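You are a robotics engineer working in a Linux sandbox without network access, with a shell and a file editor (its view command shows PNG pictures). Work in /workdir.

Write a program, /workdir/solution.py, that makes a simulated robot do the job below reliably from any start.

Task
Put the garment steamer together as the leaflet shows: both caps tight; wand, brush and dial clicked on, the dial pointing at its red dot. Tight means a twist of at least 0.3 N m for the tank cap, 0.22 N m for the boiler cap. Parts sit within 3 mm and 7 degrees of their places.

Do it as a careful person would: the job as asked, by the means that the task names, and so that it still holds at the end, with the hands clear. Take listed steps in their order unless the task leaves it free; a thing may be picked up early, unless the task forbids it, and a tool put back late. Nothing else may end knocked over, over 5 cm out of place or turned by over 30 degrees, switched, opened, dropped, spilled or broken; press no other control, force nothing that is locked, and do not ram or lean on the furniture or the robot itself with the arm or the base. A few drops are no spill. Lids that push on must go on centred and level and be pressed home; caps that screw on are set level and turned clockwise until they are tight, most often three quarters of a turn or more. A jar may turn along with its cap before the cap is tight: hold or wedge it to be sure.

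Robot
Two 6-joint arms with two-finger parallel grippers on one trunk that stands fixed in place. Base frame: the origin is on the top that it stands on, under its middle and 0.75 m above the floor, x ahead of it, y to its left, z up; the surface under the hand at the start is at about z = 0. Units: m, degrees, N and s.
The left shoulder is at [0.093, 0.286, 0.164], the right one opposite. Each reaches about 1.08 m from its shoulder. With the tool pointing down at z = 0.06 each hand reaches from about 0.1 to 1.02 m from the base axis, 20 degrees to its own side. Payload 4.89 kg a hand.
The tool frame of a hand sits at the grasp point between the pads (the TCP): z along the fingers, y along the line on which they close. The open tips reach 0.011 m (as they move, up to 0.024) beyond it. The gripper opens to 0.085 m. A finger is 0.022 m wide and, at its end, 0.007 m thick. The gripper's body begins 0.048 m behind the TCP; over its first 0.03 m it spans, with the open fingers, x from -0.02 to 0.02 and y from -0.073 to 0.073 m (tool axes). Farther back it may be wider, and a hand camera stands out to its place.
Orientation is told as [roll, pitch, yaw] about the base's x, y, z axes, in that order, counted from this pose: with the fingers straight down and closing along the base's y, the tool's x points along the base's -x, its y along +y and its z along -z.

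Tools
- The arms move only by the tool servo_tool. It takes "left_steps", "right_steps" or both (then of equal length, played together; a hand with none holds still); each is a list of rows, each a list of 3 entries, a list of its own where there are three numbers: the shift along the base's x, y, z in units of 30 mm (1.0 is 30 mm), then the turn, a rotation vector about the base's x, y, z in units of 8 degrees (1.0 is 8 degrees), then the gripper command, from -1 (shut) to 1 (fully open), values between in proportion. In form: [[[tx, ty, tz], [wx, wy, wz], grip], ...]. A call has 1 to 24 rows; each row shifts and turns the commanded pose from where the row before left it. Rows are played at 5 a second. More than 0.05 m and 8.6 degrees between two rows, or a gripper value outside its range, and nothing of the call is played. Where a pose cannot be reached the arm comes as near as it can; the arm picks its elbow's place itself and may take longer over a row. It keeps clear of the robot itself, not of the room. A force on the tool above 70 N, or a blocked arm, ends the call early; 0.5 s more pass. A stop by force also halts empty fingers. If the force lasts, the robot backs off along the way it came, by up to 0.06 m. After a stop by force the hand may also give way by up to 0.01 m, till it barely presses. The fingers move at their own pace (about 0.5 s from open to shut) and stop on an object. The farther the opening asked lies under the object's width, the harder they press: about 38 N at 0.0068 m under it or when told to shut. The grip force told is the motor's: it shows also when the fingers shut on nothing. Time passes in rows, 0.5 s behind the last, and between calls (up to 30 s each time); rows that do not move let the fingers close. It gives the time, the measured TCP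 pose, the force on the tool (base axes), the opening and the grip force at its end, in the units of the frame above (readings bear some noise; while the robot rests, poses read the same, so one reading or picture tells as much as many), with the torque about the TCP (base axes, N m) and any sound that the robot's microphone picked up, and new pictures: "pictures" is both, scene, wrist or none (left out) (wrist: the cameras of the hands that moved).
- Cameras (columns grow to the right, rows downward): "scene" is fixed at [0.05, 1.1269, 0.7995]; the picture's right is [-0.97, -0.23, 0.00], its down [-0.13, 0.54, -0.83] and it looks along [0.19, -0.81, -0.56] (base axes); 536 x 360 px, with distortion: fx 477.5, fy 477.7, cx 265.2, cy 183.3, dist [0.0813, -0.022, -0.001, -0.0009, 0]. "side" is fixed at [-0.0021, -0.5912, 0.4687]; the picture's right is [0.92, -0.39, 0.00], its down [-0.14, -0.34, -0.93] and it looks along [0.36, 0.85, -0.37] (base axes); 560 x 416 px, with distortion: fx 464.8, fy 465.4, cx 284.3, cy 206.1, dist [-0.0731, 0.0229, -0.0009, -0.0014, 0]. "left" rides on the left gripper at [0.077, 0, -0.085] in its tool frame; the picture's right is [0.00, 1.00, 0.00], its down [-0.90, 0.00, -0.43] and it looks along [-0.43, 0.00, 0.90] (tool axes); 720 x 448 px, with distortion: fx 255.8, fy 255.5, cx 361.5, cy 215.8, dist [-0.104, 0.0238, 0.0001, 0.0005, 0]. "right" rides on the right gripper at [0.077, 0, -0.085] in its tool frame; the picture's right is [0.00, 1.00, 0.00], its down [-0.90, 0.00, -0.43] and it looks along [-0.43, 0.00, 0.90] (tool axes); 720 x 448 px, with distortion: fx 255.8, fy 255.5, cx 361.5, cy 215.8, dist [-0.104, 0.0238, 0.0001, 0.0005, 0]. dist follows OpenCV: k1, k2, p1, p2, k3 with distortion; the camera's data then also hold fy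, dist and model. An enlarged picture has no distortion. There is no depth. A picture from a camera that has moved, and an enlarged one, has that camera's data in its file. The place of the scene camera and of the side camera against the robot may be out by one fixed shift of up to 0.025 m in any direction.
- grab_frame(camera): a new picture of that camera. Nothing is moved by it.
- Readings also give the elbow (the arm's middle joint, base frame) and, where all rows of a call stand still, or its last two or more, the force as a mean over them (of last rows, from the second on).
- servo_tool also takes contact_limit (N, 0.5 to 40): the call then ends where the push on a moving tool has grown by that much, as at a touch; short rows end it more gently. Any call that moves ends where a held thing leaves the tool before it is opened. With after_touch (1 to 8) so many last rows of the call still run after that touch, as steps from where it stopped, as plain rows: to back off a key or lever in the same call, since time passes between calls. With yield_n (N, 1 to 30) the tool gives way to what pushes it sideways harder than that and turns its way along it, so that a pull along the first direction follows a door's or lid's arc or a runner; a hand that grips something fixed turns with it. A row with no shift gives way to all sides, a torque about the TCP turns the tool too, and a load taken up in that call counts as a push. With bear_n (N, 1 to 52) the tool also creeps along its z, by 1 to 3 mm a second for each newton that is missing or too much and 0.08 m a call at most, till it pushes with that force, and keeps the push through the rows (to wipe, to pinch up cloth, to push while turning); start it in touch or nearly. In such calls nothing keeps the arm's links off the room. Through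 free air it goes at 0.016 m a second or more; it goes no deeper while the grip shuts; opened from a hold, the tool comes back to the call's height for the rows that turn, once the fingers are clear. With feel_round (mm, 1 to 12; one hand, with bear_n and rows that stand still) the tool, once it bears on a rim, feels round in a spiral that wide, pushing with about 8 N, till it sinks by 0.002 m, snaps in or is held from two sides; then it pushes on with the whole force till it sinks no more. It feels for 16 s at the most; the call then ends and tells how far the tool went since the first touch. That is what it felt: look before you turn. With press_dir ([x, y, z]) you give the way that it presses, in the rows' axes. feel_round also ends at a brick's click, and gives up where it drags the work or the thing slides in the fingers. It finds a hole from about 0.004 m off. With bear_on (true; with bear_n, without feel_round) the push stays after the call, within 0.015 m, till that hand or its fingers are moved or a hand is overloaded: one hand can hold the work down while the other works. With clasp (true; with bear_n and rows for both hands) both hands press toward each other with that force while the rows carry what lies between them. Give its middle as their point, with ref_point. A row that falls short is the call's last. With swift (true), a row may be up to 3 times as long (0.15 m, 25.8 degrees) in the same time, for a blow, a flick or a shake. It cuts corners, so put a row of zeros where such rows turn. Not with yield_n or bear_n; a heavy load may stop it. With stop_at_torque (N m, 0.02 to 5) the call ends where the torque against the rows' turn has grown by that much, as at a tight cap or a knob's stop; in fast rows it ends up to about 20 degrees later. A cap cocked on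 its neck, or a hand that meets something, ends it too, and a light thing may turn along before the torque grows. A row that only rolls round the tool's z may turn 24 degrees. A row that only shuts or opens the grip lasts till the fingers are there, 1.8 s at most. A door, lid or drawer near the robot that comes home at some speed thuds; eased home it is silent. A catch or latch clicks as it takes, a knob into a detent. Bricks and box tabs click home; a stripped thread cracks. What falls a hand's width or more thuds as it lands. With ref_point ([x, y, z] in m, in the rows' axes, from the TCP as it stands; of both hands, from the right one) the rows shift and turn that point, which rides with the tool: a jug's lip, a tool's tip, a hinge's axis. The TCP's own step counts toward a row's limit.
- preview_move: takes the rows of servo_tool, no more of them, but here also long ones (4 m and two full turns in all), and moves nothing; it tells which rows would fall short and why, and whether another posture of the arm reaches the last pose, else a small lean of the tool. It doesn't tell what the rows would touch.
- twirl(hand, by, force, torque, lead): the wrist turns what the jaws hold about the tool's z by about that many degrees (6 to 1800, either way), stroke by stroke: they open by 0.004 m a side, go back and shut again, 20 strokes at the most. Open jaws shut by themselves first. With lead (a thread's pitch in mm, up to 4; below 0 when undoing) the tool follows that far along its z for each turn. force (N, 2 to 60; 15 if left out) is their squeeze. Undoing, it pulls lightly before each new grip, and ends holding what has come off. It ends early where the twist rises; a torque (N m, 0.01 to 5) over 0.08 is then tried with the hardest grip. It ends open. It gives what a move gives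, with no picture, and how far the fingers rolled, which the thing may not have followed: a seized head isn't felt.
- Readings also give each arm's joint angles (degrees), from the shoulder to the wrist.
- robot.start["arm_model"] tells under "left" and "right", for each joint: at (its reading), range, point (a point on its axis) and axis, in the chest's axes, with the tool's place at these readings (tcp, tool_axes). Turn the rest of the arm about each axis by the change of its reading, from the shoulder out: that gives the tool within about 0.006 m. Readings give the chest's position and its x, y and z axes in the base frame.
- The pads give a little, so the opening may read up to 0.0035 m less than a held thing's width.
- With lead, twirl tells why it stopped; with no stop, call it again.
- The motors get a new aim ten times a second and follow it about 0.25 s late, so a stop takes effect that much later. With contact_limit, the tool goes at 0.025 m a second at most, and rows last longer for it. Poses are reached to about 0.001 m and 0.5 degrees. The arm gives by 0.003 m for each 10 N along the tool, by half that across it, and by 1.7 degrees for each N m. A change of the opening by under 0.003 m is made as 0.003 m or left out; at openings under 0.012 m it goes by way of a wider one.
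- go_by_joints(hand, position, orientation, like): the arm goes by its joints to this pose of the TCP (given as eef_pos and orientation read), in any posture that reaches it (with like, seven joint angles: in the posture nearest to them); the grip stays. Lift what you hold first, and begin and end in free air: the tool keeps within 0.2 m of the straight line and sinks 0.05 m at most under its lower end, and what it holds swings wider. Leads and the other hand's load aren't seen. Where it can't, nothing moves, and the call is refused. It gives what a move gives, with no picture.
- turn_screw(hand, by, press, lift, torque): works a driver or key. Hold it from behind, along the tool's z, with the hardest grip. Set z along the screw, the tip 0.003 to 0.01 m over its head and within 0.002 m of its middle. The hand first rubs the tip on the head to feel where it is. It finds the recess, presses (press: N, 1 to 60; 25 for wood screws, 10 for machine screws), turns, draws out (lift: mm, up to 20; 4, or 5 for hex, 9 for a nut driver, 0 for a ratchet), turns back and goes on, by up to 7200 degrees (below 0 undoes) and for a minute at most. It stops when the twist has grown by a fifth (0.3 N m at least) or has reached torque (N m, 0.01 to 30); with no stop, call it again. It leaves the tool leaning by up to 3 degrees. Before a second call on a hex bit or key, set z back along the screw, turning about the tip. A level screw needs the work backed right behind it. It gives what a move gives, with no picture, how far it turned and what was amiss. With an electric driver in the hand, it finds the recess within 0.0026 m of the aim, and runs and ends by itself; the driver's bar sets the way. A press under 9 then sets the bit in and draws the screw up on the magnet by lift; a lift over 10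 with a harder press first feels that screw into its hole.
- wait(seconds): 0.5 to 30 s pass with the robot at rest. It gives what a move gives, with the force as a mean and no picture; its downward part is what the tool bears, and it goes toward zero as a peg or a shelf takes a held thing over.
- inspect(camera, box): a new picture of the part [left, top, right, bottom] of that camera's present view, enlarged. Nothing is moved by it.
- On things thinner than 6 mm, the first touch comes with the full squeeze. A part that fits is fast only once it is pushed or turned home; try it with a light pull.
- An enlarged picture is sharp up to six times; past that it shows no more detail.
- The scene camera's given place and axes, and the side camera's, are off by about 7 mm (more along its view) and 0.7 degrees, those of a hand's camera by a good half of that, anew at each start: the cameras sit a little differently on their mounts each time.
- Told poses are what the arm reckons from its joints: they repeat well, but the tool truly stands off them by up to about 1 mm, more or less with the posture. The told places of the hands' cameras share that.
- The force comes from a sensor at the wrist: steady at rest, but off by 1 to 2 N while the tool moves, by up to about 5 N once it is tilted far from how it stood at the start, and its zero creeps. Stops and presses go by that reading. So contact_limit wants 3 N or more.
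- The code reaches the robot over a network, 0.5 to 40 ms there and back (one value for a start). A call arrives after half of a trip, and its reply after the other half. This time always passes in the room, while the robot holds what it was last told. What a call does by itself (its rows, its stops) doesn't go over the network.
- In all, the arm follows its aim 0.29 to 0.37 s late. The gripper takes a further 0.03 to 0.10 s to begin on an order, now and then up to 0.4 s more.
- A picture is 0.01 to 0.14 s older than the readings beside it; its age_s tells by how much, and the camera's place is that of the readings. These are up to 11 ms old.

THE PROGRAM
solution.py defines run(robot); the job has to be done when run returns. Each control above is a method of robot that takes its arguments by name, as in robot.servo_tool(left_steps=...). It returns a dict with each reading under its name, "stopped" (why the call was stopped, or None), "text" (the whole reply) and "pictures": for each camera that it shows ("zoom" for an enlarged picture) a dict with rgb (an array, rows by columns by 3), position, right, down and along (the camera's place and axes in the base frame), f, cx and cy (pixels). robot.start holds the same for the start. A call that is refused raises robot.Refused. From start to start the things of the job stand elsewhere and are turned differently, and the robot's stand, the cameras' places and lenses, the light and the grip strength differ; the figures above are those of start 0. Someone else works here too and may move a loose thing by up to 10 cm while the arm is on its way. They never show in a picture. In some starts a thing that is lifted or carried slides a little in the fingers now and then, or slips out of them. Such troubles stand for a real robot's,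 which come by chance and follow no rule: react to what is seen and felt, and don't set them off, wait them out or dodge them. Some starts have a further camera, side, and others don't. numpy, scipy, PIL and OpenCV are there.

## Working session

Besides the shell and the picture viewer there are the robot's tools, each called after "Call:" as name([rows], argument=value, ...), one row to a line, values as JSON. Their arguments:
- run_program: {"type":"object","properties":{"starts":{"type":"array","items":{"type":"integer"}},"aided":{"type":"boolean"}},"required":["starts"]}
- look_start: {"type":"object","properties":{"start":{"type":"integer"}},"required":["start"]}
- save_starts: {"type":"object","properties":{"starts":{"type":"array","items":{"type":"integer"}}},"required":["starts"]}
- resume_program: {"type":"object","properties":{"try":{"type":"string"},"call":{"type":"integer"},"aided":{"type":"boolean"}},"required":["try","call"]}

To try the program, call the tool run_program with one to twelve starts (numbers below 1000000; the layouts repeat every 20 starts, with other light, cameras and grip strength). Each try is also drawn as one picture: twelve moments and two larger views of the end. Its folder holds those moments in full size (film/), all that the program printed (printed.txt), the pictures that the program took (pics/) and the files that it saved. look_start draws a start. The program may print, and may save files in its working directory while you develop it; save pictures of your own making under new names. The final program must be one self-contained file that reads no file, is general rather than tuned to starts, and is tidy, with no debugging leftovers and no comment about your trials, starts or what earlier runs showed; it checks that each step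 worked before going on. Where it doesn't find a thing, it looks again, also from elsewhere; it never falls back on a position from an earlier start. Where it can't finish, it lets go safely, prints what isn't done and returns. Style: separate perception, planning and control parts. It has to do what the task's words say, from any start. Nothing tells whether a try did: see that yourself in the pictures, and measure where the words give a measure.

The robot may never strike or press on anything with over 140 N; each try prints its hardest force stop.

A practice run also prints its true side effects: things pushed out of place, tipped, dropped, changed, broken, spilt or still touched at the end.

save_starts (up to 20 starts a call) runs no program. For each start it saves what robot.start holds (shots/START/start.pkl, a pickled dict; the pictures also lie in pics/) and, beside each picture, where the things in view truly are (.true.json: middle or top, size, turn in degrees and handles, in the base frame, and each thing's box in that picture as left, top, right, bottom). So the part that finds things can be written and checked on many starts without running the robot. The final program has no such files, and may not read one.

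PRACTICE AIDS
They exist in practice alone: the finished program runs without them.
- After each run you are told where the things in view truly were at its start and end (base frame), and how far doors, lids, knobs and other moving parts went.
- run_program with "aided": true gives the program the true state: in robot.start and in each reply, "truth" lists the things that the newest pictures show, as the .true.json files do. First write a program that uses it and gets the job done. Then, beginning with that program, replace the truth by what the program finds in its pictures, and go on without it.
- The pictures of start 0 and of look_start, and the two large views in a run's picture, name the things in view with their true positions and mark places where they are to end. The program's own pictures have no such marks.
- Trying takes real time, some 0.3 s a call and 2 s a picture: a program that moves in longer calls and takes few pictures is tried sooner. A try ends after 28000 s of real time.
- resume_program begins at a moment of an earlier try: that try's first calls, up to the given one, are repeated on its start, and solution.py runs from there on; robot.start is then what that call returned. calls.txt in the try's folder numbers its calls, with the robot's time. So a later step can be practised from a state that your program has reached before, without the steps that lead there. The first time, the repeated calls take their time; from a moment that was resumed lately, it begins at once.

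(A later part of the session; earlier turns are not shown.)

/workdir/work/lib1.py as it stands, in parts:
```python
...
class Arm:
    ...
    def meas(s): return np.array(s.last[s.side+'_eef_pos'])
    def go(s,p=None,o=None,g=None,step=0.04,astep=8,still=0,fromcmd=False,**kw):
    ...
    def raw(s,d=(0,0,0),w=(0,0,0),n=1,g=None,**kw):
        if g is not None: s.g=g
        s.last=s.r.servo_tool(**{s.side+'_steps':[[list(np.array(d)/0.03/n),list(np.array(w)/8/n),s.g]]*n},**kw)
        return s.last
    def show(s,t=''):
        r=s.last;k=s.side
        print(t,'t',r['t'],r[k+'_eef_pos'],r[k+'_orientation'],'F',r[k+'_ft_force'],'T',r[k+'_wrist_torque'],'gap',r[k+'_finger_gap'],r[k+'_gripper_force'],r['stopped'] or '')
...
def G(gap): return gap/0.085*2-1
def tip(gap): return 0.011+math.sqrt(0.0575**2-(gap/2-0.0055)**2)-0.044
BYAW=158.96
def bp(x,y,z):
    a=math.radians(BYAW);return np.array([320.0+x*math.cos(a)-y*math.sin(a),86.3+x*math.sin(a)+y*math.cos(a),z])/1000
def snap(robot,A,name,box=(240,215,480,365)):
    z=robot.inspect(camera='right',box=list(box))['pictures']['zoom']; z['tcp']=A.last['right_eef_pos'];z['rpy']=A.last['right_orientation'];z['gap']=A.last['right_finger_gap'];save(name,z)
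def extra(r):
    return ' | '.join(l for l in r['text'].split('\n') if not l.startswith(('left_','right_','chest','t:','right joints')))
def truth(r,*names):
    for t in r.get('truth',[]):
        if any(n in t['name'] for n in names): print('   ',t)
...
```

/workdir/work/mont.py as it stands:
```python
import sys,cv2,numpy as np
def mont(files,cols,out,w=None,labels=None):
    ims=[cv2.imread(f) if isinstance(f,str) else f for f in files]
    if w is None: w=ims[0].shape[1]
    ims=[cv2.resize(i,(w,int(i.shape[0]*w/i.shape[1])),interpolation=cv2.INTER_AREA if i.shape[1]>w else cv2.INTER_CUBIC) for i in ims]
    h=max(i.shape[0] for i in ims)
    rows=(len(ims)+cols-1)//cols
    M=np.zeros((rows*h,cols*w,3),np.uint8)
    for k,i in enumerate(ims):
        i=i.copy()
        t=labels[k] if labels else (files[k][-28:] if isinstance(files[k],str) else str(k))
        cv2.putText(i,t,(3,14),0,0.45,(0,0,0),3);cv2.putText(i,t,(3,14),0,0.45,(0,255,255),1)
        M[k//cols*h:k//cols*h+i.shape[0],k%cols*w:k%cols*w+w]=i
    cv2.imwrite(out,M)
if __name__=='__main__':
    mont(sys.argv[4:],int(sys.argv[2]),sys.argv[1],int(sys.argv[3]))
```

Call:
run_program(starts=[0], aided=true)

```text
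start 0: the program ran to its end; ended at 90 s after 70 calls; force stops 0; side effects: steamer boiler cap is still touched; picture: runs/006_start0/film.png
truly, at the start (base frame, m): steamer base middle [0.32, 0.087, 0.036], turned 159.0 degrees; limescale trap middle [0.245, 0.328, 0.032], turned -90.0 degrees; seal ring middle [0.219, -0.068, 0.008], turned -91.0 degrees; water tank middle [0.415, 0.3, 0.045], turned -90.0 degrees; filter cartridge middle [0.33, 0.326, 0.039], turned -90.0 degrees; boiler cap middle [0.287, -0.051, 0.022], turned 80.0 degrees; steam dial middle [0.211, 0.282, 0.012], turned -140.0 degrees; tank cap middle [0.285, 0.28, 0.02], turned -90.0 degrees; steam wand middle [0.427, -0.07, 0.072], turned -91.0 degrees; fabric brush middle [0.359, -0.069, 0.013], turned -91.0 degrees; front flap middle [0.57, 0.533, 0.295], turned to 0.0 degrees (shut 0.0, open 90.0); front flap middle [0.575, 0.523, 0.379], turned to 0.0 degrees (shut 0.0, open 90.0); front flap middle [0.572, 0.537, 0.211], turned to 0.0 degrees (shut 0.0, open 90.0); front flap middle [0.569, 0.506, 0.462], turned to 0.0 degrees (shut 0.0, open 90.0); front flap middle [0.578, 0.54, 0.127], turned to 0.0 degrees (shut 0.0, open 90.0); steamer leaflet middle [0.69, 0.108, 0.3], turned -90.0 degrees
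truly, at the end (base frame, m): steamer base middle [0.32, 0.087, 0.036], turned 159.0 degrees; limescale trap middle [0.299, 0.072, 0.06], turned -168.0 degrees; seal ring middle [0.22, -0.066, 0.008], turned -91.0 degrees; water tank middle [0.415, 0.3, 0.045], turned -90.0 degrees; filter cartridge middle [0.33, 0.326, 0.039], turned -90.0 degrees; boiler cap middle [0.299, 0.071, 0.08], turned -121.0 degrees; steam dial middle [0.211, 0.282, 0.012], turned -140.0 degrees; tank cap middle [0.285, 0.28, 0.02], turned -90.0 degrees; steam wand middle [0.427, -0.07, 0.072], turned -91.0 degrees; fabric brush middle [0.359, -0.069, 0.013], turned -91.0 degrees; wand tray middle [0.327, -0.069, 0.011], turned -91.0 degrees; tank tray middle [0.325, 0.3, 0.012], turned -90.0 degrees; front flap middle [0.573, 0.166, 0.043], turned to 0.0 degrees (shut 0.0, open 90.0); front flap middle [0.579, 0.165, 0.127], turned to 0.0 degrees (shut 0.0, open 90.0); ribbon middle [0.661, -0.075, 0.001], its own corners [[0.726, -0.046, 0.001], [0.725, -0.098, 0.001], [0.72, -0.115, 0.001], [0.728, -0.064, 0.001]], 100% lying open; steamer leaflet middle [0.69, 0.108, 0.3], turned -90.0 degrees
truly, parts that move: front flap turns from 0 (shut) to 90 (open) degrees: 0 at the start, 0 to 0 on the way, 0 at the end; front flap turns from 0 (shut) to 90 (open) degrees: 0 at the start, 0 to 0 on the way, 0 at the end; front flap turns from 0 (shut) to 90 (open) degrees: 0 at the start, 0 to 0 on the way, 0 at the end; front flap turns from 0 (shut) to 90 (open) degrees: 0 at the start, 0 to 0 on the way, 0 at the end; front flap turns from 0 (shut) to 90 (open) degrees: 0 at the start, 0 to 0 on the way, 0 at the end; front flap turns from 0 (shut) to 90 (open) degrees: 0 at the start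, 0 to 0 on the way, 0 at the end; front flap turns from 0 (shut) to 90 (open) degrees: 0 at the start, 0 to 0 on the way, 0 at the end; front flap turns from 0 (shut) to 90 (open) degrees: 0 at the start, 0 to 0 on the way, 0 at the end
on the row's line, as far along as the tool got
stopped in row 8 (right hand): the force on the tool changed by as much as was asked; the commanded pose now lies on the row's line, as far along as the tool got
    {'name': 'steamer base', 'centre': [0.32, 0.087, 0.036], 'size': [0.2, 0.11, 0.072], 'yaw': 159.0, 'tilt': 0, 'foot_top_z': [0.0, 0.072]}
    {'name': 'boiler cap', 'centre': [0.299, 0.071, 0.081], 'size': [0.042, 0.042, 0.035], 'yaw': -174.0, 'tilt': 0, 'foot_top_z': [0.064, 0.099]}
turn t 73.4 [0.2985, 0.0709, 0.1076] [0.1, 0.1, 178.4] F [-0.6, -1.4, 5.9] T [0.0, 0.07, 0.04] gap 0.0412 31.7 

turn t 74.6 [0.2985, 0.071, 0.1075] [0.1, 0.1, 156.3] F [-0.8, -1.3, 5.2] T [-0.04, 0.03, 0.05] gap 0.0412 31.6 

turn t 75.8 [0.2986, 0.0712, 0.1073] [0.1, 0.1, 134.2] F [-1.0, -2.1, 5.6] T [0.06, 0.02, 0.06] gap 0.0412 31.3 

turn t 77.0 [0.2987, 0.0712, 0.1072] [0.0, 0.1, 112.1] F [-1.3, -1.8, 5.1] T [0.05, -0.04, 0.05] gap 0.0412 31.7 

turn t 78.2 [0.2987, 0.0712, 0.107] [-0.1, 0.1, 90.1] F [1.5, -0.3, 4.6] T [-0.04, -0.05, 0.03] gap 0.0412 31.6 

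turn t 79.4 [0.2988, 0.0712, 0.1069] [-0.1, 0.0, 68.2] F [2.0, 0.0, 5.1] T [-0.1, 0.01, 0.06] gap 0.0412 31.8 

turn t 80.6 [0.2989, 0.0712, 0.1068] [-0.2, 0.0, 46.4] F [1.3, -1.0, 7.2] T [-0.07, 0.02, 0.05] gap 0.0412 31.7 

turn t 81.8 [0.299, 0.071, 0.1066] [-0.2, 0.0, 24.4] F [2.1, -0.6, 4.7] T [-0.01, 0.04, 0.05] gap 0.0412 31.9 

turn t 83.0 [0.299, 0.0709, 0.1065] [-0.2, -0.1, 2.4] F [1.5, -0.8, 4.7] T [0.0, -0.03, 0.05] gap 0.0412 31.7 

turn t 84.2 [0.2993, 0.0707, 0.1066] [-0.1, -0.1, -19.5] F [2.2, -0.3, 4.5] T [-0.04, 0.07, 0.03] gap 0.0412 31.6 

turn t 85.4 [0.2993, 0.0706, 0.1065] [-0.1, -0.1, -41.5] F [1.6, -0.5, 7.4] T [-0.11, 0.06, 0.06] gap 0.0412 31.9 

turn t 86.6 [0.2992, 0.0705, 0.1063] [-0.1, 0.0, -63.7] F [2.3, -0.1, 4.4] T [-0.09, 0.08, 0.04] gap 0.0412 31.7 

turn t 87.8 [0.2991, 0.0705, 0.1062] [-0.1, 0.0, -85.8] F [-1.2, -1.2, 5.7] T [-0.07, -0.01, 0.06] gap 0.0412 31.6 

turn t 89.0 [0.299, 0.0705, 0.1061] [-0.1, 0.0, -107.8] F [-1.3, -1.1, 4.8] T [-0.08, -0.05, 0.04] gap 0.0412 31.8 

 t 90.0 [0.299, 0.0705, 0.1061] [-0.1, 0.0, -107.8] F [-1.0, -0.8, 5.0] T [-0.11, -0.02, 0.04] gap 0.0412 31.4 
    {'name': 'steamer base', 'centre': [0.32, 0.087, 0.036], 'size': [0.2, 0.11, 0.072], 'yaw': 159.0, 'tilt': 0, 'foot_top_z': [0.0, 0.072]}
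    {'name': 'boiler cap', 'centre': [0.299, 0.071, 0.08], 'size': [0.042, 0.042, 0.035], 'yaw': -121.0, 'tilt': 0, 'foot_top_z': [0.062, 0.097]}
```

```bash
cd /workdir; d=$(ls -d runs/* | tail -1); cat $d/printed.txt; python3 work/mont.py work/m.png 4 500 $d/*_*.png
```

```text
trap down t 18.6 [0.2454, 0.3273, 0.0728] [-0.4, -0.1, 60.4] F [0.4, 0.2, 0.3] T [-0.02, 0.04, 0.02] gap 0.0299 0.0 
trap grip t 20.6 [0.2455, 0.3273, 0.073] [-0.4, -0.1, 60.4] F [0.0, 0.6, 0.5] T [-0.08, 0.0, 0.02] gap 0.014 27.0 
trap up t 23.9 [0.2448, 0.3282, 0.2003] [0.0, 0.3, 59.9] F [-0.1, 0.1, -0.3] T [-0.03, -0.03, -0.01] gap 0.0136 26.4 
hover t 28.1 [0.2988, 0.0712, 0.1473] [-0.3, -0.3, -21.1] F [0.1, 0.0, 0.1] T [0.01, 0.0, 0.02] gap 0.0136 26.5 
in t 30.8 [0.2991, 0.0717, 0.1033] [-0.3, -0.3, -21.1] F [-0.3, 0.6, 0.7] T [-0.05, -0.08, 0.02] gap 0.0136 26.4 stopped in row 10 (right hand): the force on the tool changed by as much as was asked; the commanded pose now lies on the row's line, as far along as the tool got
stopped in row 10 (right hand): the force on the tool changed by as much as was asked; the commanded pose now lies on the row's line, as far along as the tool got
    {'name': 'steamer base', 'centre': [0.32, 0.087, 0.036], 'size': [0.2, 0.11, 0.072], 'yaw': 159.0, 'tilt': 0, 'foot_top_z': [0.0, 0.072]}
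    {'name': 'limescale trap', 'centre': [0.299, 0.072, 0.06], 'size': [0.027, 0.027, 0.055], 'yaw': -168.0, 'tilt': 0, 'foot_top_z': [0.032, 0.087]}
ring down t 38.4 [0.2193, -0.0672, 0.0275] [-0.2, 0.0, -0.1] F [0.0, 0.6, 0.8] T [-0.07, -0.03, 0.03] gap 0.0575 0.1 
ring grip t 40.4 [0.2193, -0.0673, 0.0275] [0.3, 0.1, -0.1] F [0.3, 0.6, 0.1] T [-0.08, 0.01, 0.03] gap 0.0405 1.3 
ring up t 44.0 [0.2194, -0.068, 0.2001] [-0.1, -0.2, -0.1] F [-0.1, 0.0, 0.0] T [0.01, -0.02, 0.0] gap 0.0396 0.1 
hover t 47.3 [0.2994, 0.0697, 0.1159] [0.1, 0.1, -20.9] F [-0.4, 0.3, 0.4] T [-0.03, -0.07, 0.02] gap 0.0396 0.1 
in t 50.2 [0.2991, 0.0698, 0.0725] [0.0, 0.1, -20.9] F [0.2, 0.5, 0.9] T [-0.07, 0.02, 0.02] gap 0.0396 0.0 stopped in row 10 (right hand): the force on the tool changed by as much as was asked; the commanded pose now lies on the row's line, as far along as the tool got
stopped in row 10 (right hand): the force on the tool changed by as much as was asked; the commanded pose now lies on the row's line, as far along as the tool got
    {'name': 'steamer base', 'centre': [0.32, 0.087, 0.036], 'size': [0.2, 0.11, 0.072], 'yaw': 159.0, 'tilt': 0, 'foot_top_z': [0.0, 0.072]}
    {'name': 'seal ring', 'centre': [0.22, -0.066, 0.008], 'size': [0.042, 0.042, 0.008], 'yaw': -91.0, 'tilt': 0, 'foot_top_z': [0.004, 0.012]}
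bcap down t 59.9 [0.2868, -0.0511, 0.0421] [0.1, 0.2, 90.2] F [0.0, 0.0, 0.0] T [0.01, -0.02, 0.0] gap 0.0575 0.0 
bcap grip t 61.8 [0.2868, -0.0512, 0.0423] [0.1, 0.2, 90.2] F [-0.7, 0.0, 1.0] T [-0.07, -0.04, 0.02] gap 0.0412 32.5 
bcap up t 65.3 [0.2866, -0.0507, 0.2003] [0.1, 0.2, 89.7] F [0.0, 0.0, -0.6] T [0.0, 0.0, 0.0] gap 0.0412 33.2 
hover t 70.1 [0.2985, 0.0708, 0.13] [0.0, 0.1, -160.1] F [0.1, 0.0, 0.5] T [-0.02, 0.0, -0.01] gap 0.0412 31.4 
in t 72.2 [0.2985, 0.0707, 0.1077] [0.0, 0.1, -160.1] F [-0.6, -0.2, 1.2] T [-0.06, -0.07, 0.03] gap 0.0412 31.5 stopped in row 8 (right hand): the force on the tool changed by as much as was asked; the commanded pose now lies on the row's line, as far along as the tool got
stopped in row 8 (right hand): the force on the tool changed by as much as was asked; the commanded pose now lies on the row's line, as far along as the tool got
    {'name': 'steamer base', 'centre': [0.32, 0.087, 0.036], 'size': [0.2, 0.11, 0.072], 'yaw': 159.0, 'tilt': 0, 'foot_top_z': [0.0, 0.072]}
    {'name': 'boiler cap', 'centre': [0.299, 0.071, 0.081], 'size': [0.042, 0.042, 0.035], 'yaw': -174.0, 'tilt': 0, 'foot_top_z': [0.064, 0.099]}
turn t 73.4 [0.2985, 0.0709, 0.1076] [0.1, 0.1, 178.4] F [-0.6, -1.4, 5.9] T [0.0, 0.07, 0.04] gap 0.0412 31.7 

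turn t 74.6 [0.2985, 0.071, 0.1075] [0.1, 0.1, 156.3] F [-0.8, -1.3, 5.2] T [-0.04, 0.03, 0.05] gap 0.0412 31.6 

turn t 75.8 [0.2986, 0.0712, 0.1073] [0.1, 0.1, 134.2] F [-1.0, -2.1, 5.6] T [0.06, 0.02, 0.06] gap 0.0412 31.3 

turn t 77.0 [0.2987, 0.0712, 0.1072] [0.0, 0.1, 112.1] F [-1.3, -1.8, 5.1] T [0.05, -0.04, 0.05] gap 0.0412 31.7 

turn t 78.2 [0.2987, 0.0712, 0.107] [-0.1, 0.1, 90.1] F [1.5, -0.3, 4.6] T [-0.04, -0.05, 0.03] gap 0.0412 31.6 

turn t 79.4 [0.2988, 0.0712, 0.1069] [-0.1, 0.0, 68.2] F [2.0, 0.0, 5.1] T [-0.1, 0.01, 0.06] gap 0.0412 31.8 

turn t 80.6 [0.2989, 0.0712, 0.1068] [-0.2, 0.0, 46.4] F [1.3, -1.0, 7.2] T [-0.07, 0.02, 0.05] gap 0.0412 31.7 

turn t 81.8 [0.299, 0.071, 0.1066] [-0.2, 0.0, 24.4] F [2.1, -0.6, 4.7] T [-0.01, 0.04, 0.05] gap 0.0412 31.9 

turn t 83.0 [0.299, 0.0709, 0.1065] [-0.2, -0.1, 2.4] F [1.5, -0.8, 4.7] T [0.0, -0.03, 0.05] gap 0.0412 31.7 

turn t 84.2 [0.2993, 0.0707, 0.1066] [-0.1, -0.1, -19.5] F [2.2, -0.3, 4.5] T [-0.04, 0.07, 0.03] gap 0.0412 31.6 

turn t 85.4 [0.2993, 0.0706, 0.1065] [-0.1, -0.1, -41.5] F [1.6, -0.5, 7.4] T [-0.11, 0.06, 0.06] gap 0.0412 31.9 

turn t 86.6 [0.2992, 0.0705, 0.1063] [-0.1, 0.0, -63.7] F [2.3, -0.1, 4.4] T [-0.09, 0.08, 0.04] gap 0.0412 31.7 

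turn t 87.8 [0.2991, 0.0705, 0.1062] [-0.1, 0.0, -85.8] F [-1.2, -1.2, 5.7] T [-0.07, -0.01, 0.06] gap 0.0412 31.6 

turn t 89.0 [0.299, 0.0705, 0.1061] [-0.1, 0.0, -107.8] F [-1.3, -1.1, 4.8] T [-0.08, -0.05, 0.04] gap 0.0412 31.8 

 t 90.0 [0.299, 0.0705, 0.1061] [-0.1, 0.0, -107.8] F [-1.0, -0.8, 5.0] T [-0.11, -0.02, 0.04] gap 0.0412 31.4 
    {'name': 'steamer base', 'centre': [0.32, 0.087, 0.036], 'size': [0.2, 0.11, 0.072], 'yaw': 159.0, 'tilt': 0, 'foot_top_z': [0.0, 0.072]}
    {'name': 'boiler cap', 'centre': [0.299, 0.071, 0.08], 'size': [0.042, 0.042, 0.035], 'yaw': -121.0, 'tilt': 0, 'foot_top_z': [0.062, 0.097]}
```

```bash
cd /workdir; ls runs; ls runs/006_start0/*.png
```

```text
002_start0
003_start0
004_start0
005_start0
006_start0
runs/006_start0/bcap_grip.png
runs/006_start0/bcap_hover.png
runs/006_start0/bcap_up.png
runs/006_start0/film.png
runs/006_start0/ring_grip.png
runs/006_start0/ring_hover.png
runs/006_start0/ring_in.png
runs/006_start0/ring_up.png
runs/006_start0/trap_grip.png
runs/006_start0/trap_hover.png
runs/006_start0/trap_up.png
```

View /workdir/work/m.png

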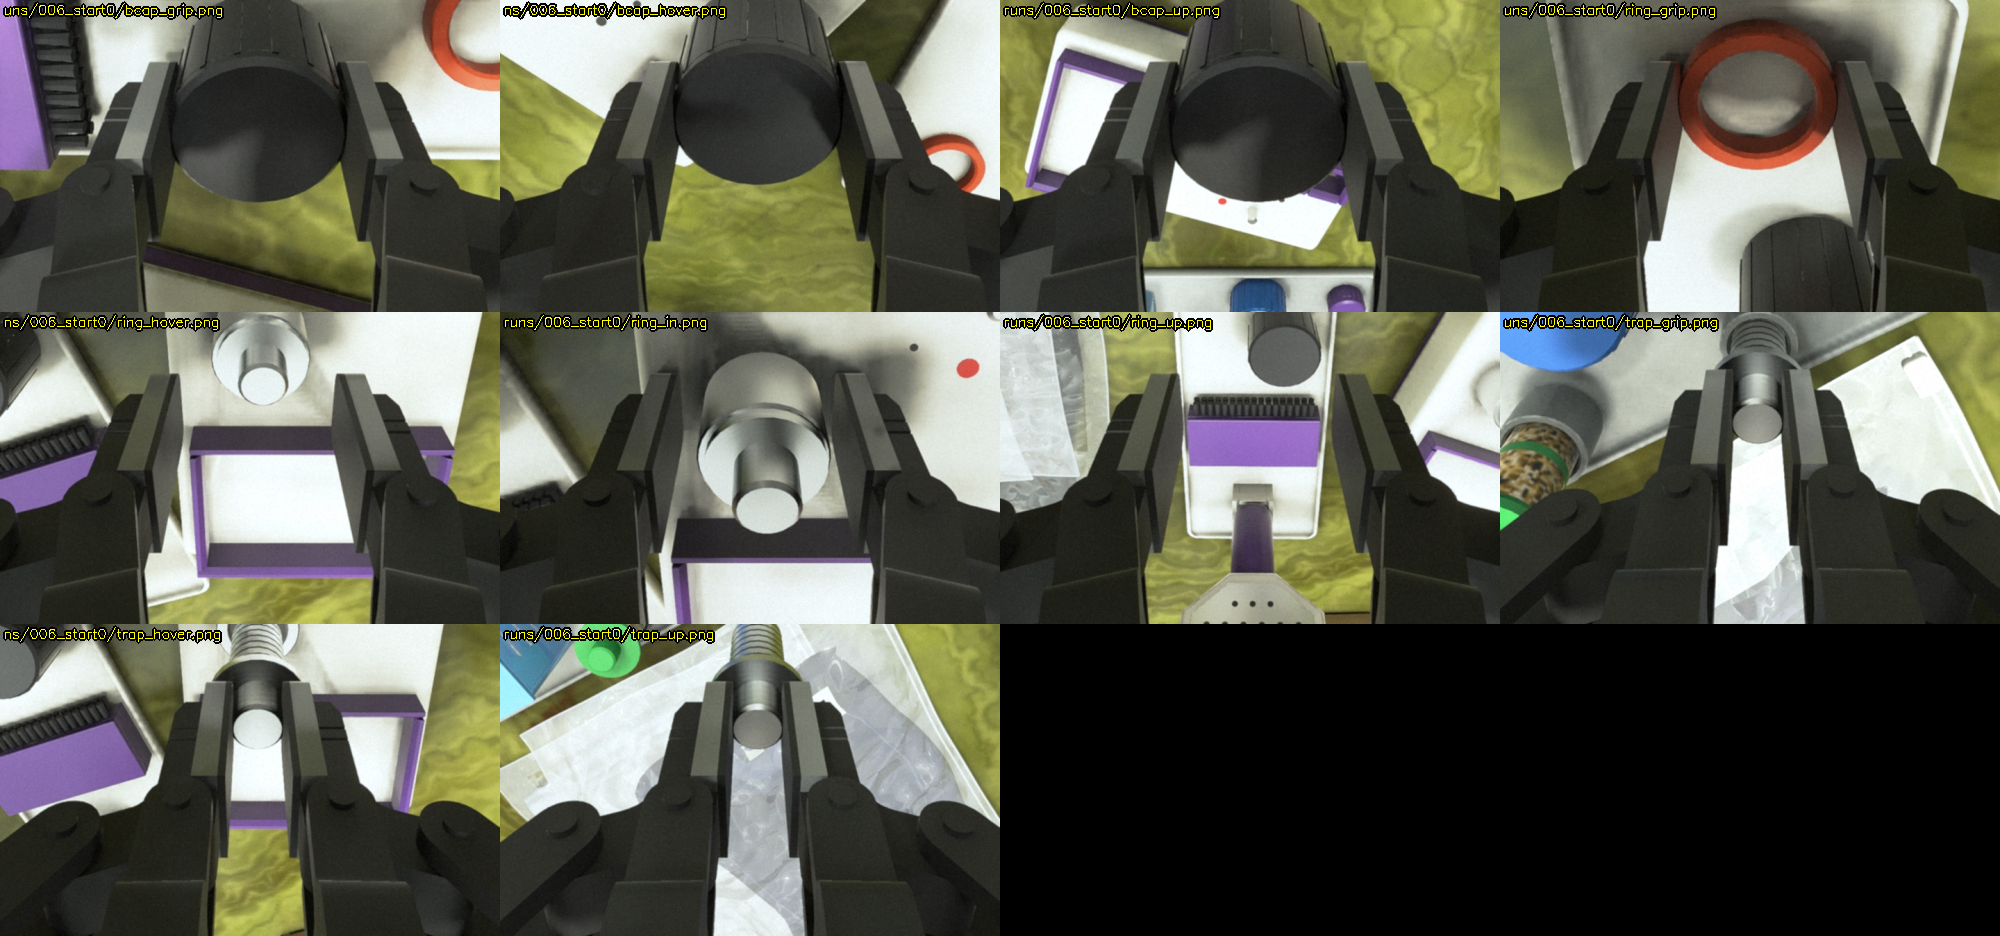

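```bash
cd /workdir; awk '{printf "%s ",$0; if(NR%5==0)print ""}' runs/006_start0/calls.txt
cat > work/e3.py <<'E'
def run(robot):
    A=Arm(robot,'right'); A.g=G(0.058)
    A.show('start')
    for gap in (0.040,0.037,0.034,0.030):
        A.raw(g=G(gap));A.raw(n=2);A.show('gap %g'%gap);snap(robot,A,'ring_%d'%(gap*1e3),(285,215,435,310))
    A.raw(g=G(0.052));A.raw(g=G(0.038));A.raw(n=2);A.show('38');snap(robot,A,'ring_38',(285,215,435,310))
    for i in range(3):
        r=A.raw((0,0,0.01),n=3);A.show('up');print(extra(r))
    snap(robot,A,'ring_up',(285,215,435,310));A.p=A.meas()
    A.go([A.p[0],A.p[1],0.15]);A.show('up')
    N=bp(14,22,72)
    A.go([N[0],N[1],0.15],[0,0,BYAW-180]);A.go([N[0],N[1],0.092+0.0015+tip(0.042)],still=2);A.show('hover');snap(robot,A,'ring_hover',(285,215,435,310))
    r=A.raw((0,0,-0.045),n=10,contact_limit=4);A.show('in');print(extra(r));A.p=A.meas();snap(robot,A,'ring_in',(285,215,435,310))
    A.raw(g=G(0.052));A.go([N[0],N[1],0.15],pictures='wrist');truth(A.last,'ring','base')
E
cat work/lib1.py work/e3.py > solution.py
```

```text
1 1.4 s servo_tool 2 2.6 s servo_tool 3 4.4 s servo_tool 4 6.0 s servo_tool 5 7.8 s servo_tool 
6 9.5 s servo_tool 7 11.1 s servo_tool 8 12.3 s servo_tool 9 13.1 s servo_tool 10 15.7 s servo_tool 
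11 16.9 s servo_tool 12 18.6 s servo_tool 13 19.6 s servo_tool 14 20.6 s servo_tool 15 20.6 s inspect 
16 22.3 s servo_tool 17 23.9 s servo_tool 18 23.9 s inspect 19 26.7 s servo_tool 20 28.1 s servo_tool 
21 28.1 s inspect 22 30.8 s servo_tool 23 31.8 s servo_tool 24 33.0 s servo_tool 25 33.8 s servo_tool 
26 35.2 s servo_tool 27 36.6 s servo_tool 28 38.4 s servo_tool 29 39.4 s servo_tool 30 40.4 s servo_tool 
31 40.4 s inspect 32 42.2 s servo_tool 33 44.0 s servo_tool 34 44.0 s inspect 35 45.7 s servo_tool 
36 47.3 s servo_tool 37 47.3 s inspect 38 50.2 s servo_tool 39 50.2 s inspect 40 51.3 s servo_tool 
41 52.7 s servo_tool 42 53.5 s servo_tool 43 56.9 s servo_tool 44 58.3 s servo_tool 45 59.9 s servo_tool 
46 60.9 s servo_tool 47 61.8 s servo_tool 48 61.9 s inspect 49 63.5 s servo_tool 50 65.3 s servo_tool 
51 65.3 s inspect 52 68.7 s servo_tool 53 70.1 s servo_tool 54 70.1 s inspect 55 72.2 s servo_tool 
56 73.4 s servo_tool 57 74.6 s servo_tool 58 75.8 s servo_tool 59 77.0 s servo_tool 60 78.2 s servo_tool 
61 79.4 s servo_tool 62 80.6 s servo_tool 63 81.8 s servo_tool 64 83.0 s servo_tool 65 84.2 s servo_tool 
66 85.4 s servo_tool 67 86.6 s servo_tool 68 87.8 s servo_tool 69 89.0 s servo_tool 70 90.0 s servo_tool 
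```

Call:
resume_program(try="006_start0", call=28, aided=true)

```text
start 0: the program ran to its end; ended at 63 s after 28 calls; force stops 0; side effects: none; picture: runs/007_start0/film.png
truly, at the start (base frame, m): steamer base middle [0.32, 0.087, 0.036], turned 159.0 degrees; limescale trap middle [0.245, 0.328, 0.032], turned -90.0 degrees; seal ring middle [0.219, -0.068, 0.008], turned -91.0 degrees; water tank middle [0.415, 0.3, 0.045], turned -90.0 degrees; filter cartridge middle [0.33, 0.326, 0.039], turned -90.0 degrees; boiler cap middle [0.287, -0.051, 0.022], turned 80.0 degrees; steam dial middle [0.211, 0.282, 0.012], turned -140.0 degrees; tank cap middle [0.285, 0.28, 0.02], turned -90.0 degrees; steam wand middle [0.427, -0.07, 0.072], turned -91.0 degrees; fabric brush middle [0.359, -0.069, 0.013], turned -91.0 degrees; front flap middle [0.57, 0.533, 0.295], turned to 0.0 degrees (shut 0.0, open 90.0); front flap middle [0.575, 0.523, 0.379], turned to 0.0 degrees (shut 0.0, open 90.0); front flap middle [0.572, 0.537, 0.211], turned to 0.0 degrees (shut 0.0, open 90.0); front flap middle [0.569, 0.506, 0.462], turned to 0.0 degrees (shut 0.0, open 90.0); front flap middle [0.578, 0.54, 0.127], turned to 0.0 degrees (shut 0.0, open 90.0); steamer leaflet middle [0.69, 0.108, 0.3], turned -90.0 degrees
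truly, at the end (base frame, m): steamer base middle [0.32, 0.087, 0.036], turned 159.0 degrees; limescale trap middle [0.299, 0.072, 0.06], turned -168.0 degrees; seal ring middle [0.219, -0.067, 0.008], turned -91.0 degrees; water tank middle [0.415, 0.3, 0.045], turned -90.0 degrees; filter cartridge middle [0.33, 0.326, 0.039], turned -90.0 degrees; boiler cap middle [0.287, -0.051, 0.022], turned 80.0 degrees; steam dial middle [0.211, 0.282, 0.012], turned -140.0 degrees; tank cap middle [0.285, 0.28, 0.02], turned -90.0 degrees; steam wand middle [0.427, -0.07, 0.072], turned -91.0 degrees; fabric brush middle [0.359, -0.069, 0.013], turned -91.0 degrees; wand tray middle [0.327, -0.069, 0.011], turned -91.0 degrees; tank tray middle [0.325, 0.3, 0.012], turned -90.0 degrees; front flap middle [0.579, 0.165, 0.127], turned to 0.0 degrees (shut 0.0, open 90.0); front flap middle [0.573, 0.166, 0.043], turned to 0.0 degrees (shut 0.0, open 90.0); steamer leaflet middle [0.69, 0.108, 0.3], turned -90.0 degrees; ribbon middle [0.661, -0.075, 0.001], its own corners [[0.726, -0.046, 0.001], [0.725, -0.098, 0.001], [0.72, -0.115, 0.001], [0.728, -0.064, 0.001]], 100% lying open
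truly, parts that move: front flap turns from 0 (shut) to 90 (open) degrees: 0 at the start, 0 to 0 on the way, 0 at the end; front flap turns from 0 (shut) to 90 (open) degrees: 0 at the start, 0 to 0 on the way, 0 at the end; front flap turns from 0 (shut) to 90 (open) degrees: 0 at the start, 0 to 0 on the way, 0 at the end; front flap turns from 0 (shut) to 90 (open) degrees: 0 at the start, 0 to 0 on the way, 0 at the end; front flap turns from 0 (shut) to 90 (open) degrees: 0 at the start, 0 to 0 on the way, 0 at the end; front flap turns from 0 (shut) to 90 (open) degrees: 0 at the start, 0 to 0 on the way, 0 at the end; front flap turns from 0 (shut) to 90 (open) degrees: 0 at the start, 0 to 0 on the way, 0 at the end; front flap turns from 0 (shut) to 90 (open) degrees: 0 at the start, 0 to 0 on the way, 0 at the end
start t 38.4 [0.2195, -0.0672, 0.0277] [-0.2, 0.0, -0.1] F [0.0, 0.6, 0.8] T [-0.07, -0.03, 0.03] gap 0.0575 0.1 
gap 0.04 t 40.4 [0.2195, -0.0673, 0.0277] [0.3, 0.1, -0.1] F [0.3, 0.6, 0.1] T [-0.08, 0.01, 0.03] gap 0.0405 1.2 
gap 0.037 t 42.4 [0.2195, -0.0674, 0.0277] [0.3, 0.1, -0.1] F [0.2, 0.5, 0.3] T [-0.05, 0.0, 0.03] gap 0.0368 1.5 
gap 0.034 t 44.4 [0.2195, -0.0674, 0.0279] [0.2, 0.1, -0.1] F [0.0, 0.5, 0.2] T [-0.05, -0.02, 0.03] gap 0.0345 0.9 
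gap 0.03 t 46.5 [0.2194, -0.0674, 0.0282] [0.2, 0.1, -0.1] F [-0.5, -0.1, 1.5] T [-0.02, -0.01, 0.02] gap 0.0297 2.6 
38 t 50.1 [0.2194, -0.0671, 0.0278] [-0.2, 0.0, -0.1] F [-0.5, 0.0, 0.4] T [-0.05, -0.07, 0.0] gap 0.038 0.9 
up t 51.3 [0.2194, -0.0671, 0.0376] [-0.1, 0.0, -0.1] F [0.1, 0.0, 0.0] T [0.0, -0.02, 0.0] gap 0.0375 0.0 

up t 52.5 [0.2194, -0.0673, 0.0477] [-0.1, 0.0, -0.1] F [0.3, -0.2, 0.1] T [0.01, 0.03, 0.0] gap 0.0375 0.0 

up t 53.7 [0.2201, -0.0671, 0.0576] [-0.1, 0.0, -0.1] F [0.0, -0.1, -0.2] T [0.0, -0.01, -0.01] gap 0.0375 0.0 

up t 54.9 [0.2197, -0.0674, 0.1497] [-0.1, -0.1, -0.1] F [0.3, -0.1, 0.2] T [0.03, 0.03, -0.02] gap 0.0375 0.2 
hover t 57.5 [0.2988, 0.0713, 0.1157] [0.2, 0.0, -20.9] F [-0.3, 0.2, 0.4] T [-0.03, -0.05, 0.01] gap 0.0375 0.1 
in t 60.4 [0.2992, 0.0716, 0.0727] [0.1, 0.0, -20.9] F [-0.3, -0.4, 1.6] T [-0.04, -0.04, 0.02] gap 0.0375 0.1 stopped in row 10 (right hand): the force on the tool changed by as much as was asked; the commanded pose now lies on the row's line, as far along as the tool got
stopped in row 10 (right hand): the force on the tool changed by as much as was asked; the commanded pose now lies on the row's line, as far along as the tool got
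    {'name': 'steamer base', 'centre': [0.32, 0.087, 0.036], 'size': [0.2, 0.11, 0.072], 'yaw': 159.0, 'tilt': 0, 'foot_top_z': [0.0, 0.072]}
    {'name': 'seal ring', 'centre': [0.219, -0.067, 0.008], 'size': [0.042, 0.042, 0.008], 'yaw': -91.0, 'tilt': 0, 'foot_top_z': [0.004, 0.012]}
```

```bash
cd /workdir; d=$(ls -d runs/* | tail -1); python3 work/mont.py work/m.png 4 500 $d/ring_{40,37,34,30,38,up,hover,in}.png
```

```text
(no output)
```

View /workdir/work/m.png

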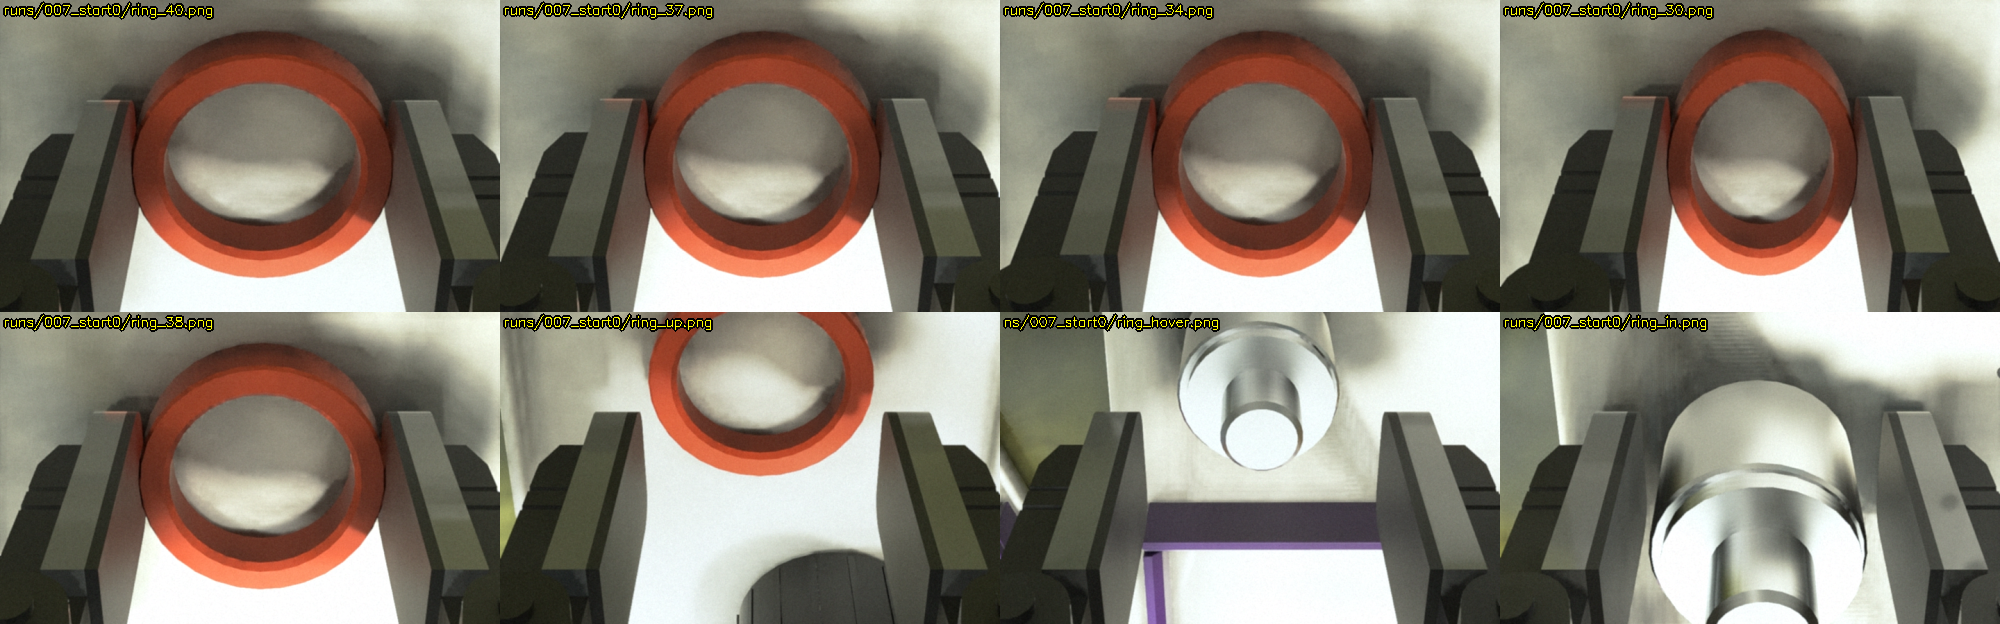

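```bash
cd /workdir; cat > work/e3.py <<'E'
def run(robot):
    A=Arm(robot,'right'); A.g=G(0.058)
    A.show('start');p=A.p.copy()
    for gap in (0.036,0.032,0.027):
        A.raw(g=G(gap));A.raw(n=1);A.show('gap %g'%gap)
        r=A.raw((0,0,0.012),n=3,pictures='wrist');A.show('up');print(extra(r));truth(r,'ring')
        A.last=robot.wait(seconds=3);A.show('wait');snap(robot,A,'ring_%d'%(gap*1e3),(285,215,435,310))
        r=A.raw(pictures='wrist');truth(r,'ring')
        if gap<0.03: break
        A.raw((0,0,-0.012),n=3);A.raw(g=G(0.056))
    A.p=A.meas()
    A.go([A.p[0],A.p[1],0.15]);A.show('up')
    N=bp(14,22,72)
    A.go([N[0],N[1],0.15],[0,0,BYAW-180]);A.go([N[0],N[1],0.092+0.0015+tip(0.042)],still=2);A.show('hover');snap(robot,A,'ring_hover',(285,215,435,310))
    r=A.raw((0,0,-0.045),n=10,contact_limit=4);A.show('in');print(extra(r));A.p=A.meas();snap(robot,A,'ring_in',(285,215,435,310))
    A.raw(g=G(0.052));A.go([N[0],N[1],0.15],pictures='wrist');truth(A.last,'ring','base')
E
cat work/lib1.py work/e3.py > solution.py
```

```text
(no output)
```

Call:
resume_program(try="006_start0", call=28, aided=true)

```text
start 0: the program ran to its end; ended at 74 s after 30 calls; force stops 0; side effects: none; picture: runs/008_start0/film.png
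truly, at the start (base frame, m): steamer base middle [0.32, 0.087, 0.036], turned 159.0 degrees; limescale trap middle [0.245, 0.328, 0.032], turned -90.0 degrees; seal ring middle [0.219, -0.068, 0.008], turned -91.0 degrees; water tank middle [0.415, 0.3, 0.045], turned -90.0 degrees; filter cartridge middle [0.33, 0.326, 0.039], turned -90.0 degrees; boiler cap middle [0.287, -0.051, 0.022], turned 80.0 degrees; steam dial middle [0.211, 0.282, 0.012], turned -140.0 degrees; tank cap middle [0.285, 0.28, 0.02], turned -90.0 degrees; steam wand middle [0.427, -0.07, 0.072], turned -91.0 degrees; fabric brush middle [0.359, -0.069, 0.013], turned -91.0 degrees; front flap middle [0.57, 0.533, 0.295], turned to 0.0 degrees (shut 0.0, open 90.0); front flap middle [0.575, 0.523, 0.379], turned to 0.0 degrees (shut 0.0, open 90.0); front flap middle [0.572, 0.537, 0.211], turned to 0.0 degrees (shut 0.0, open 90.0); front flap middle [0.569, 0.506, 0.462], turned to 0.0 degrees (shut 0.0, open 90.0); front flap middle [0.578, 0.54, 0.127], turned to 0.0 degrees (shut 0.0, open 90.0); steamer leaflet middle [0.69, 0.108, 0.3], turned -90.0 degrees
truly, at the end (base frame, m): steamer base middle [0.32, 0.087, 0.036], turned 159.0 degrees; limescale trap middle [0.299, 0.071, 0.06], turned -168.0 degrees; seal ring middle [0.22, -0.067, 0.008], turned -91.0 degrees; water tank middle [0.415, 0.3, 0.045], turned -90.0 degrees; filter cartridge middle [0.33, 0.326, 0.039], turned -90.0 degrees; boiler cap middle [0.287, -0.051, 0.022], turned 80.0 degrees; steam dial middle [0.211, 0.282, 0.012], turned -140.0 degrees; tank cap middle [0.285, 0.28, 0.02], turned -90.0 degrees; steam wand middle [0.427, -0.07, 0.072], turned -91.0 degrees; fabric brush middle [0.359,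 -0.069, 0.013], turned -91.0 degrees; wand tray middle [0.327, -0.069, 0.011], turned -91.0 degrees; tank tray middle [0.325, 0.3, 0.012], turned -90.0 degrees; front flap middle [0.579, 0.165, 0.127], turned to 0.0 degrees (shut 0.0, open 90.0); front flap middle [0.573, 0.166, 0.043], turned to 0.0 degrees (shut 0.0, open 90.0); steamer leaflet middle [0.69, 0.108, 0.3], turned -90.0 degrees; ribbon middle [0.661, -0.075, 0.001], its own corners [[0.726, -0.046, 0.001], [0.725, -0.098, 0.001], [0.72, -0.115, 0.001], [0.728, -0.064, 0.001]], 100% lying open
truly, parts that move: front flap turns from 0 (shut) to 90 (open) degrees: 0 at the start, 0 to 0 on the way, 0 at the end; front flap turns from 0 (shut) to 90 (open) degrees: 0 at the start, 0 to 0 on the way, 0 at the end; front flap turns from 0 (shut) to 90 (open) degrees: 0 at the start, 0 to 0 on the way, 0 at the end; front flap turns from 0 (shut) to 90 (open) degrees: 0 at the start, 0 to 0 on the way, 0 at the end; front flap turns from 0 (shut) to 90 (open) degrees: 0 at the start, 0 to 0 on the way, 0 at the end; front flap turns from 0 (shut) to 90 (open) degrees: 0 at the start, 0 to 0 on the way, 0 at the end; front flap turns from 0 (shut) to 90 (open) degrees: 0 at the start, 0 to 0 on the way, 0 at the end
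ilt': 0, 'foot_top_z': [0.004, 0.012]}
wait t 44.9 [0.2196, -0.0673, 0.0397] [0.3, 0.1, -0.1] F [0.0, 0.5, 0.3] T [-0.09, -0.03, -0.03] gap 0.0357 0.2 
    {'name': 'seal ring', 'centre': [0.22, -0.067, 0.008], 'size': [0.042, 0.042, 0.008], 'yaw': -91.0, 'tilt': 0, 'foot_top_z': [0.004, 0.012]}
gap 0.032 t 50.6 [0.2195, -0.0667, 0.0353] [0.0, 0.1, -0.1] F [-0.3, 0.1, 2.0] T [-0.03, -0.03, 0.03] gap 0.0315 0.1 
up t 51.8 [0.2197, -0.0674, 0.0393] [0.0, 0.1, -0.1] F [0.4, 0.5, -0.3] T [-0.07, 0.05, 0.0] gap 0.0315 0.1 

    {'name': 'seal ring', 'centre': [0.22, -0.067, 0.008], 'size': [0.042, 0.042, 0.008], 'yaw': -91.0, 'tilt': 0, 'foot_top_z': [0.004, 0.012]}
wait t 55.4 [0.2197, -0.0675, 0.0392] [0.0, 0.1, -0.1] F [0.2, 0.5, 0.0] T [-0.07, 0.02, 0.01] gap 0.0315 0.0 
    {'name': 'seal ring', 'centre': [0.22, -0.067, 0.008], 'size': [0.042, 0.042, 0.008], 'yaw': -91.0, 'tilt': 0, 'foot_top_z': [0.004, 0.012]}
gap 0.027 t 61.0 [0.2195, -0.0674, 0.0356] [0.0, 0.1, -0.1] F [-0.4, 0.6, 1.9] T [-0.09, -0.07, 0.03] gap 0.0269 0.0 
up t 62.2 [0.2195, -0.0672, 0.0397] [0.0, 0.1, -0.1] F [0.2, -0.2, 0.0] T [0.04, 0.03, 0.0] gap 0.0269 0.1 

    {'name': 'seal ring', 'centre': [0.22, -0.067, 0.008], 'size': [0.042, 0.042, 0.008], 'yaw': -91.0, 'tilt': 0, 'foot_top_z': [0.004, 0.012]}
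wait t 65.7 [0.2194, -0.0673, 0.0396] [0.0, 0.1, -0.1] F [0.1, 0.0, -0.1] T [0.02, 0.01, 0.0] gap 0.0269 0.0 
    {'name': 'seal ring', 'centre': [0.22, -0.067, 0.008], 'size': [0.042, 0.042, 0.008], 'yaw': -91.0, 'tilt': 0, 'foot_top_z': [0.004, 0.012]}
up t 67.8 [0.2194, -0.0678, 0.1502] [-0.1, -0.3, -0.1] F [-0.3, -0.2, 0.1] T [0.03, -0.05, -0.01] gap 0.0269 0.1 
hover t 70.3 [0.2985, 0.0703, 0.1166] [0.1, -0.1, -20.9] F [0.0, 0.5, 0.1] T [-0.1, -0.03, 0.01] gap 0.0269 0.1 
in t 72.3 [0.2985, 0.071, 0.0956] [0.2, -0.1, -20.9] F [0.0, 0.4, 1.7] T [-0.08, -0.02, 0.01] gap 0.0269 0.0 stopped in row 7 (right hand): the force on the tool changed by as much as was asked; the commanded pose now lies on the row's line, as far along as the tool got
stopped in row 7 (right hand): the force on the tool changed by as much as was asked; the commanded pose now lies on the row's line, as far along as the tool got
    {'name': 'steamer base', 'centre': [0.32, 0.087, 0.036], 'size': [0.2, 0.11, 0.072], 'yaw': 159.0, 'tilt': 0, 'foot_top_z': [0.0, 0.072]}
    {'name': 'seal ring', 'centre': [0.22, -0.067, 0.008], 'size': [0.042, 0.042, 0.008], 'yaw': -91.0, 'tilt': 0, 'foot_top_z': [0.004, 0.012]}
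```

```bash
cd /workdir; d=$(ls -d runs/* | tail -1); python3 work/mont.py work/m.png 3 500 $d/ring_{36,32,27,hover,in}.png
```

```text
(no output)
```

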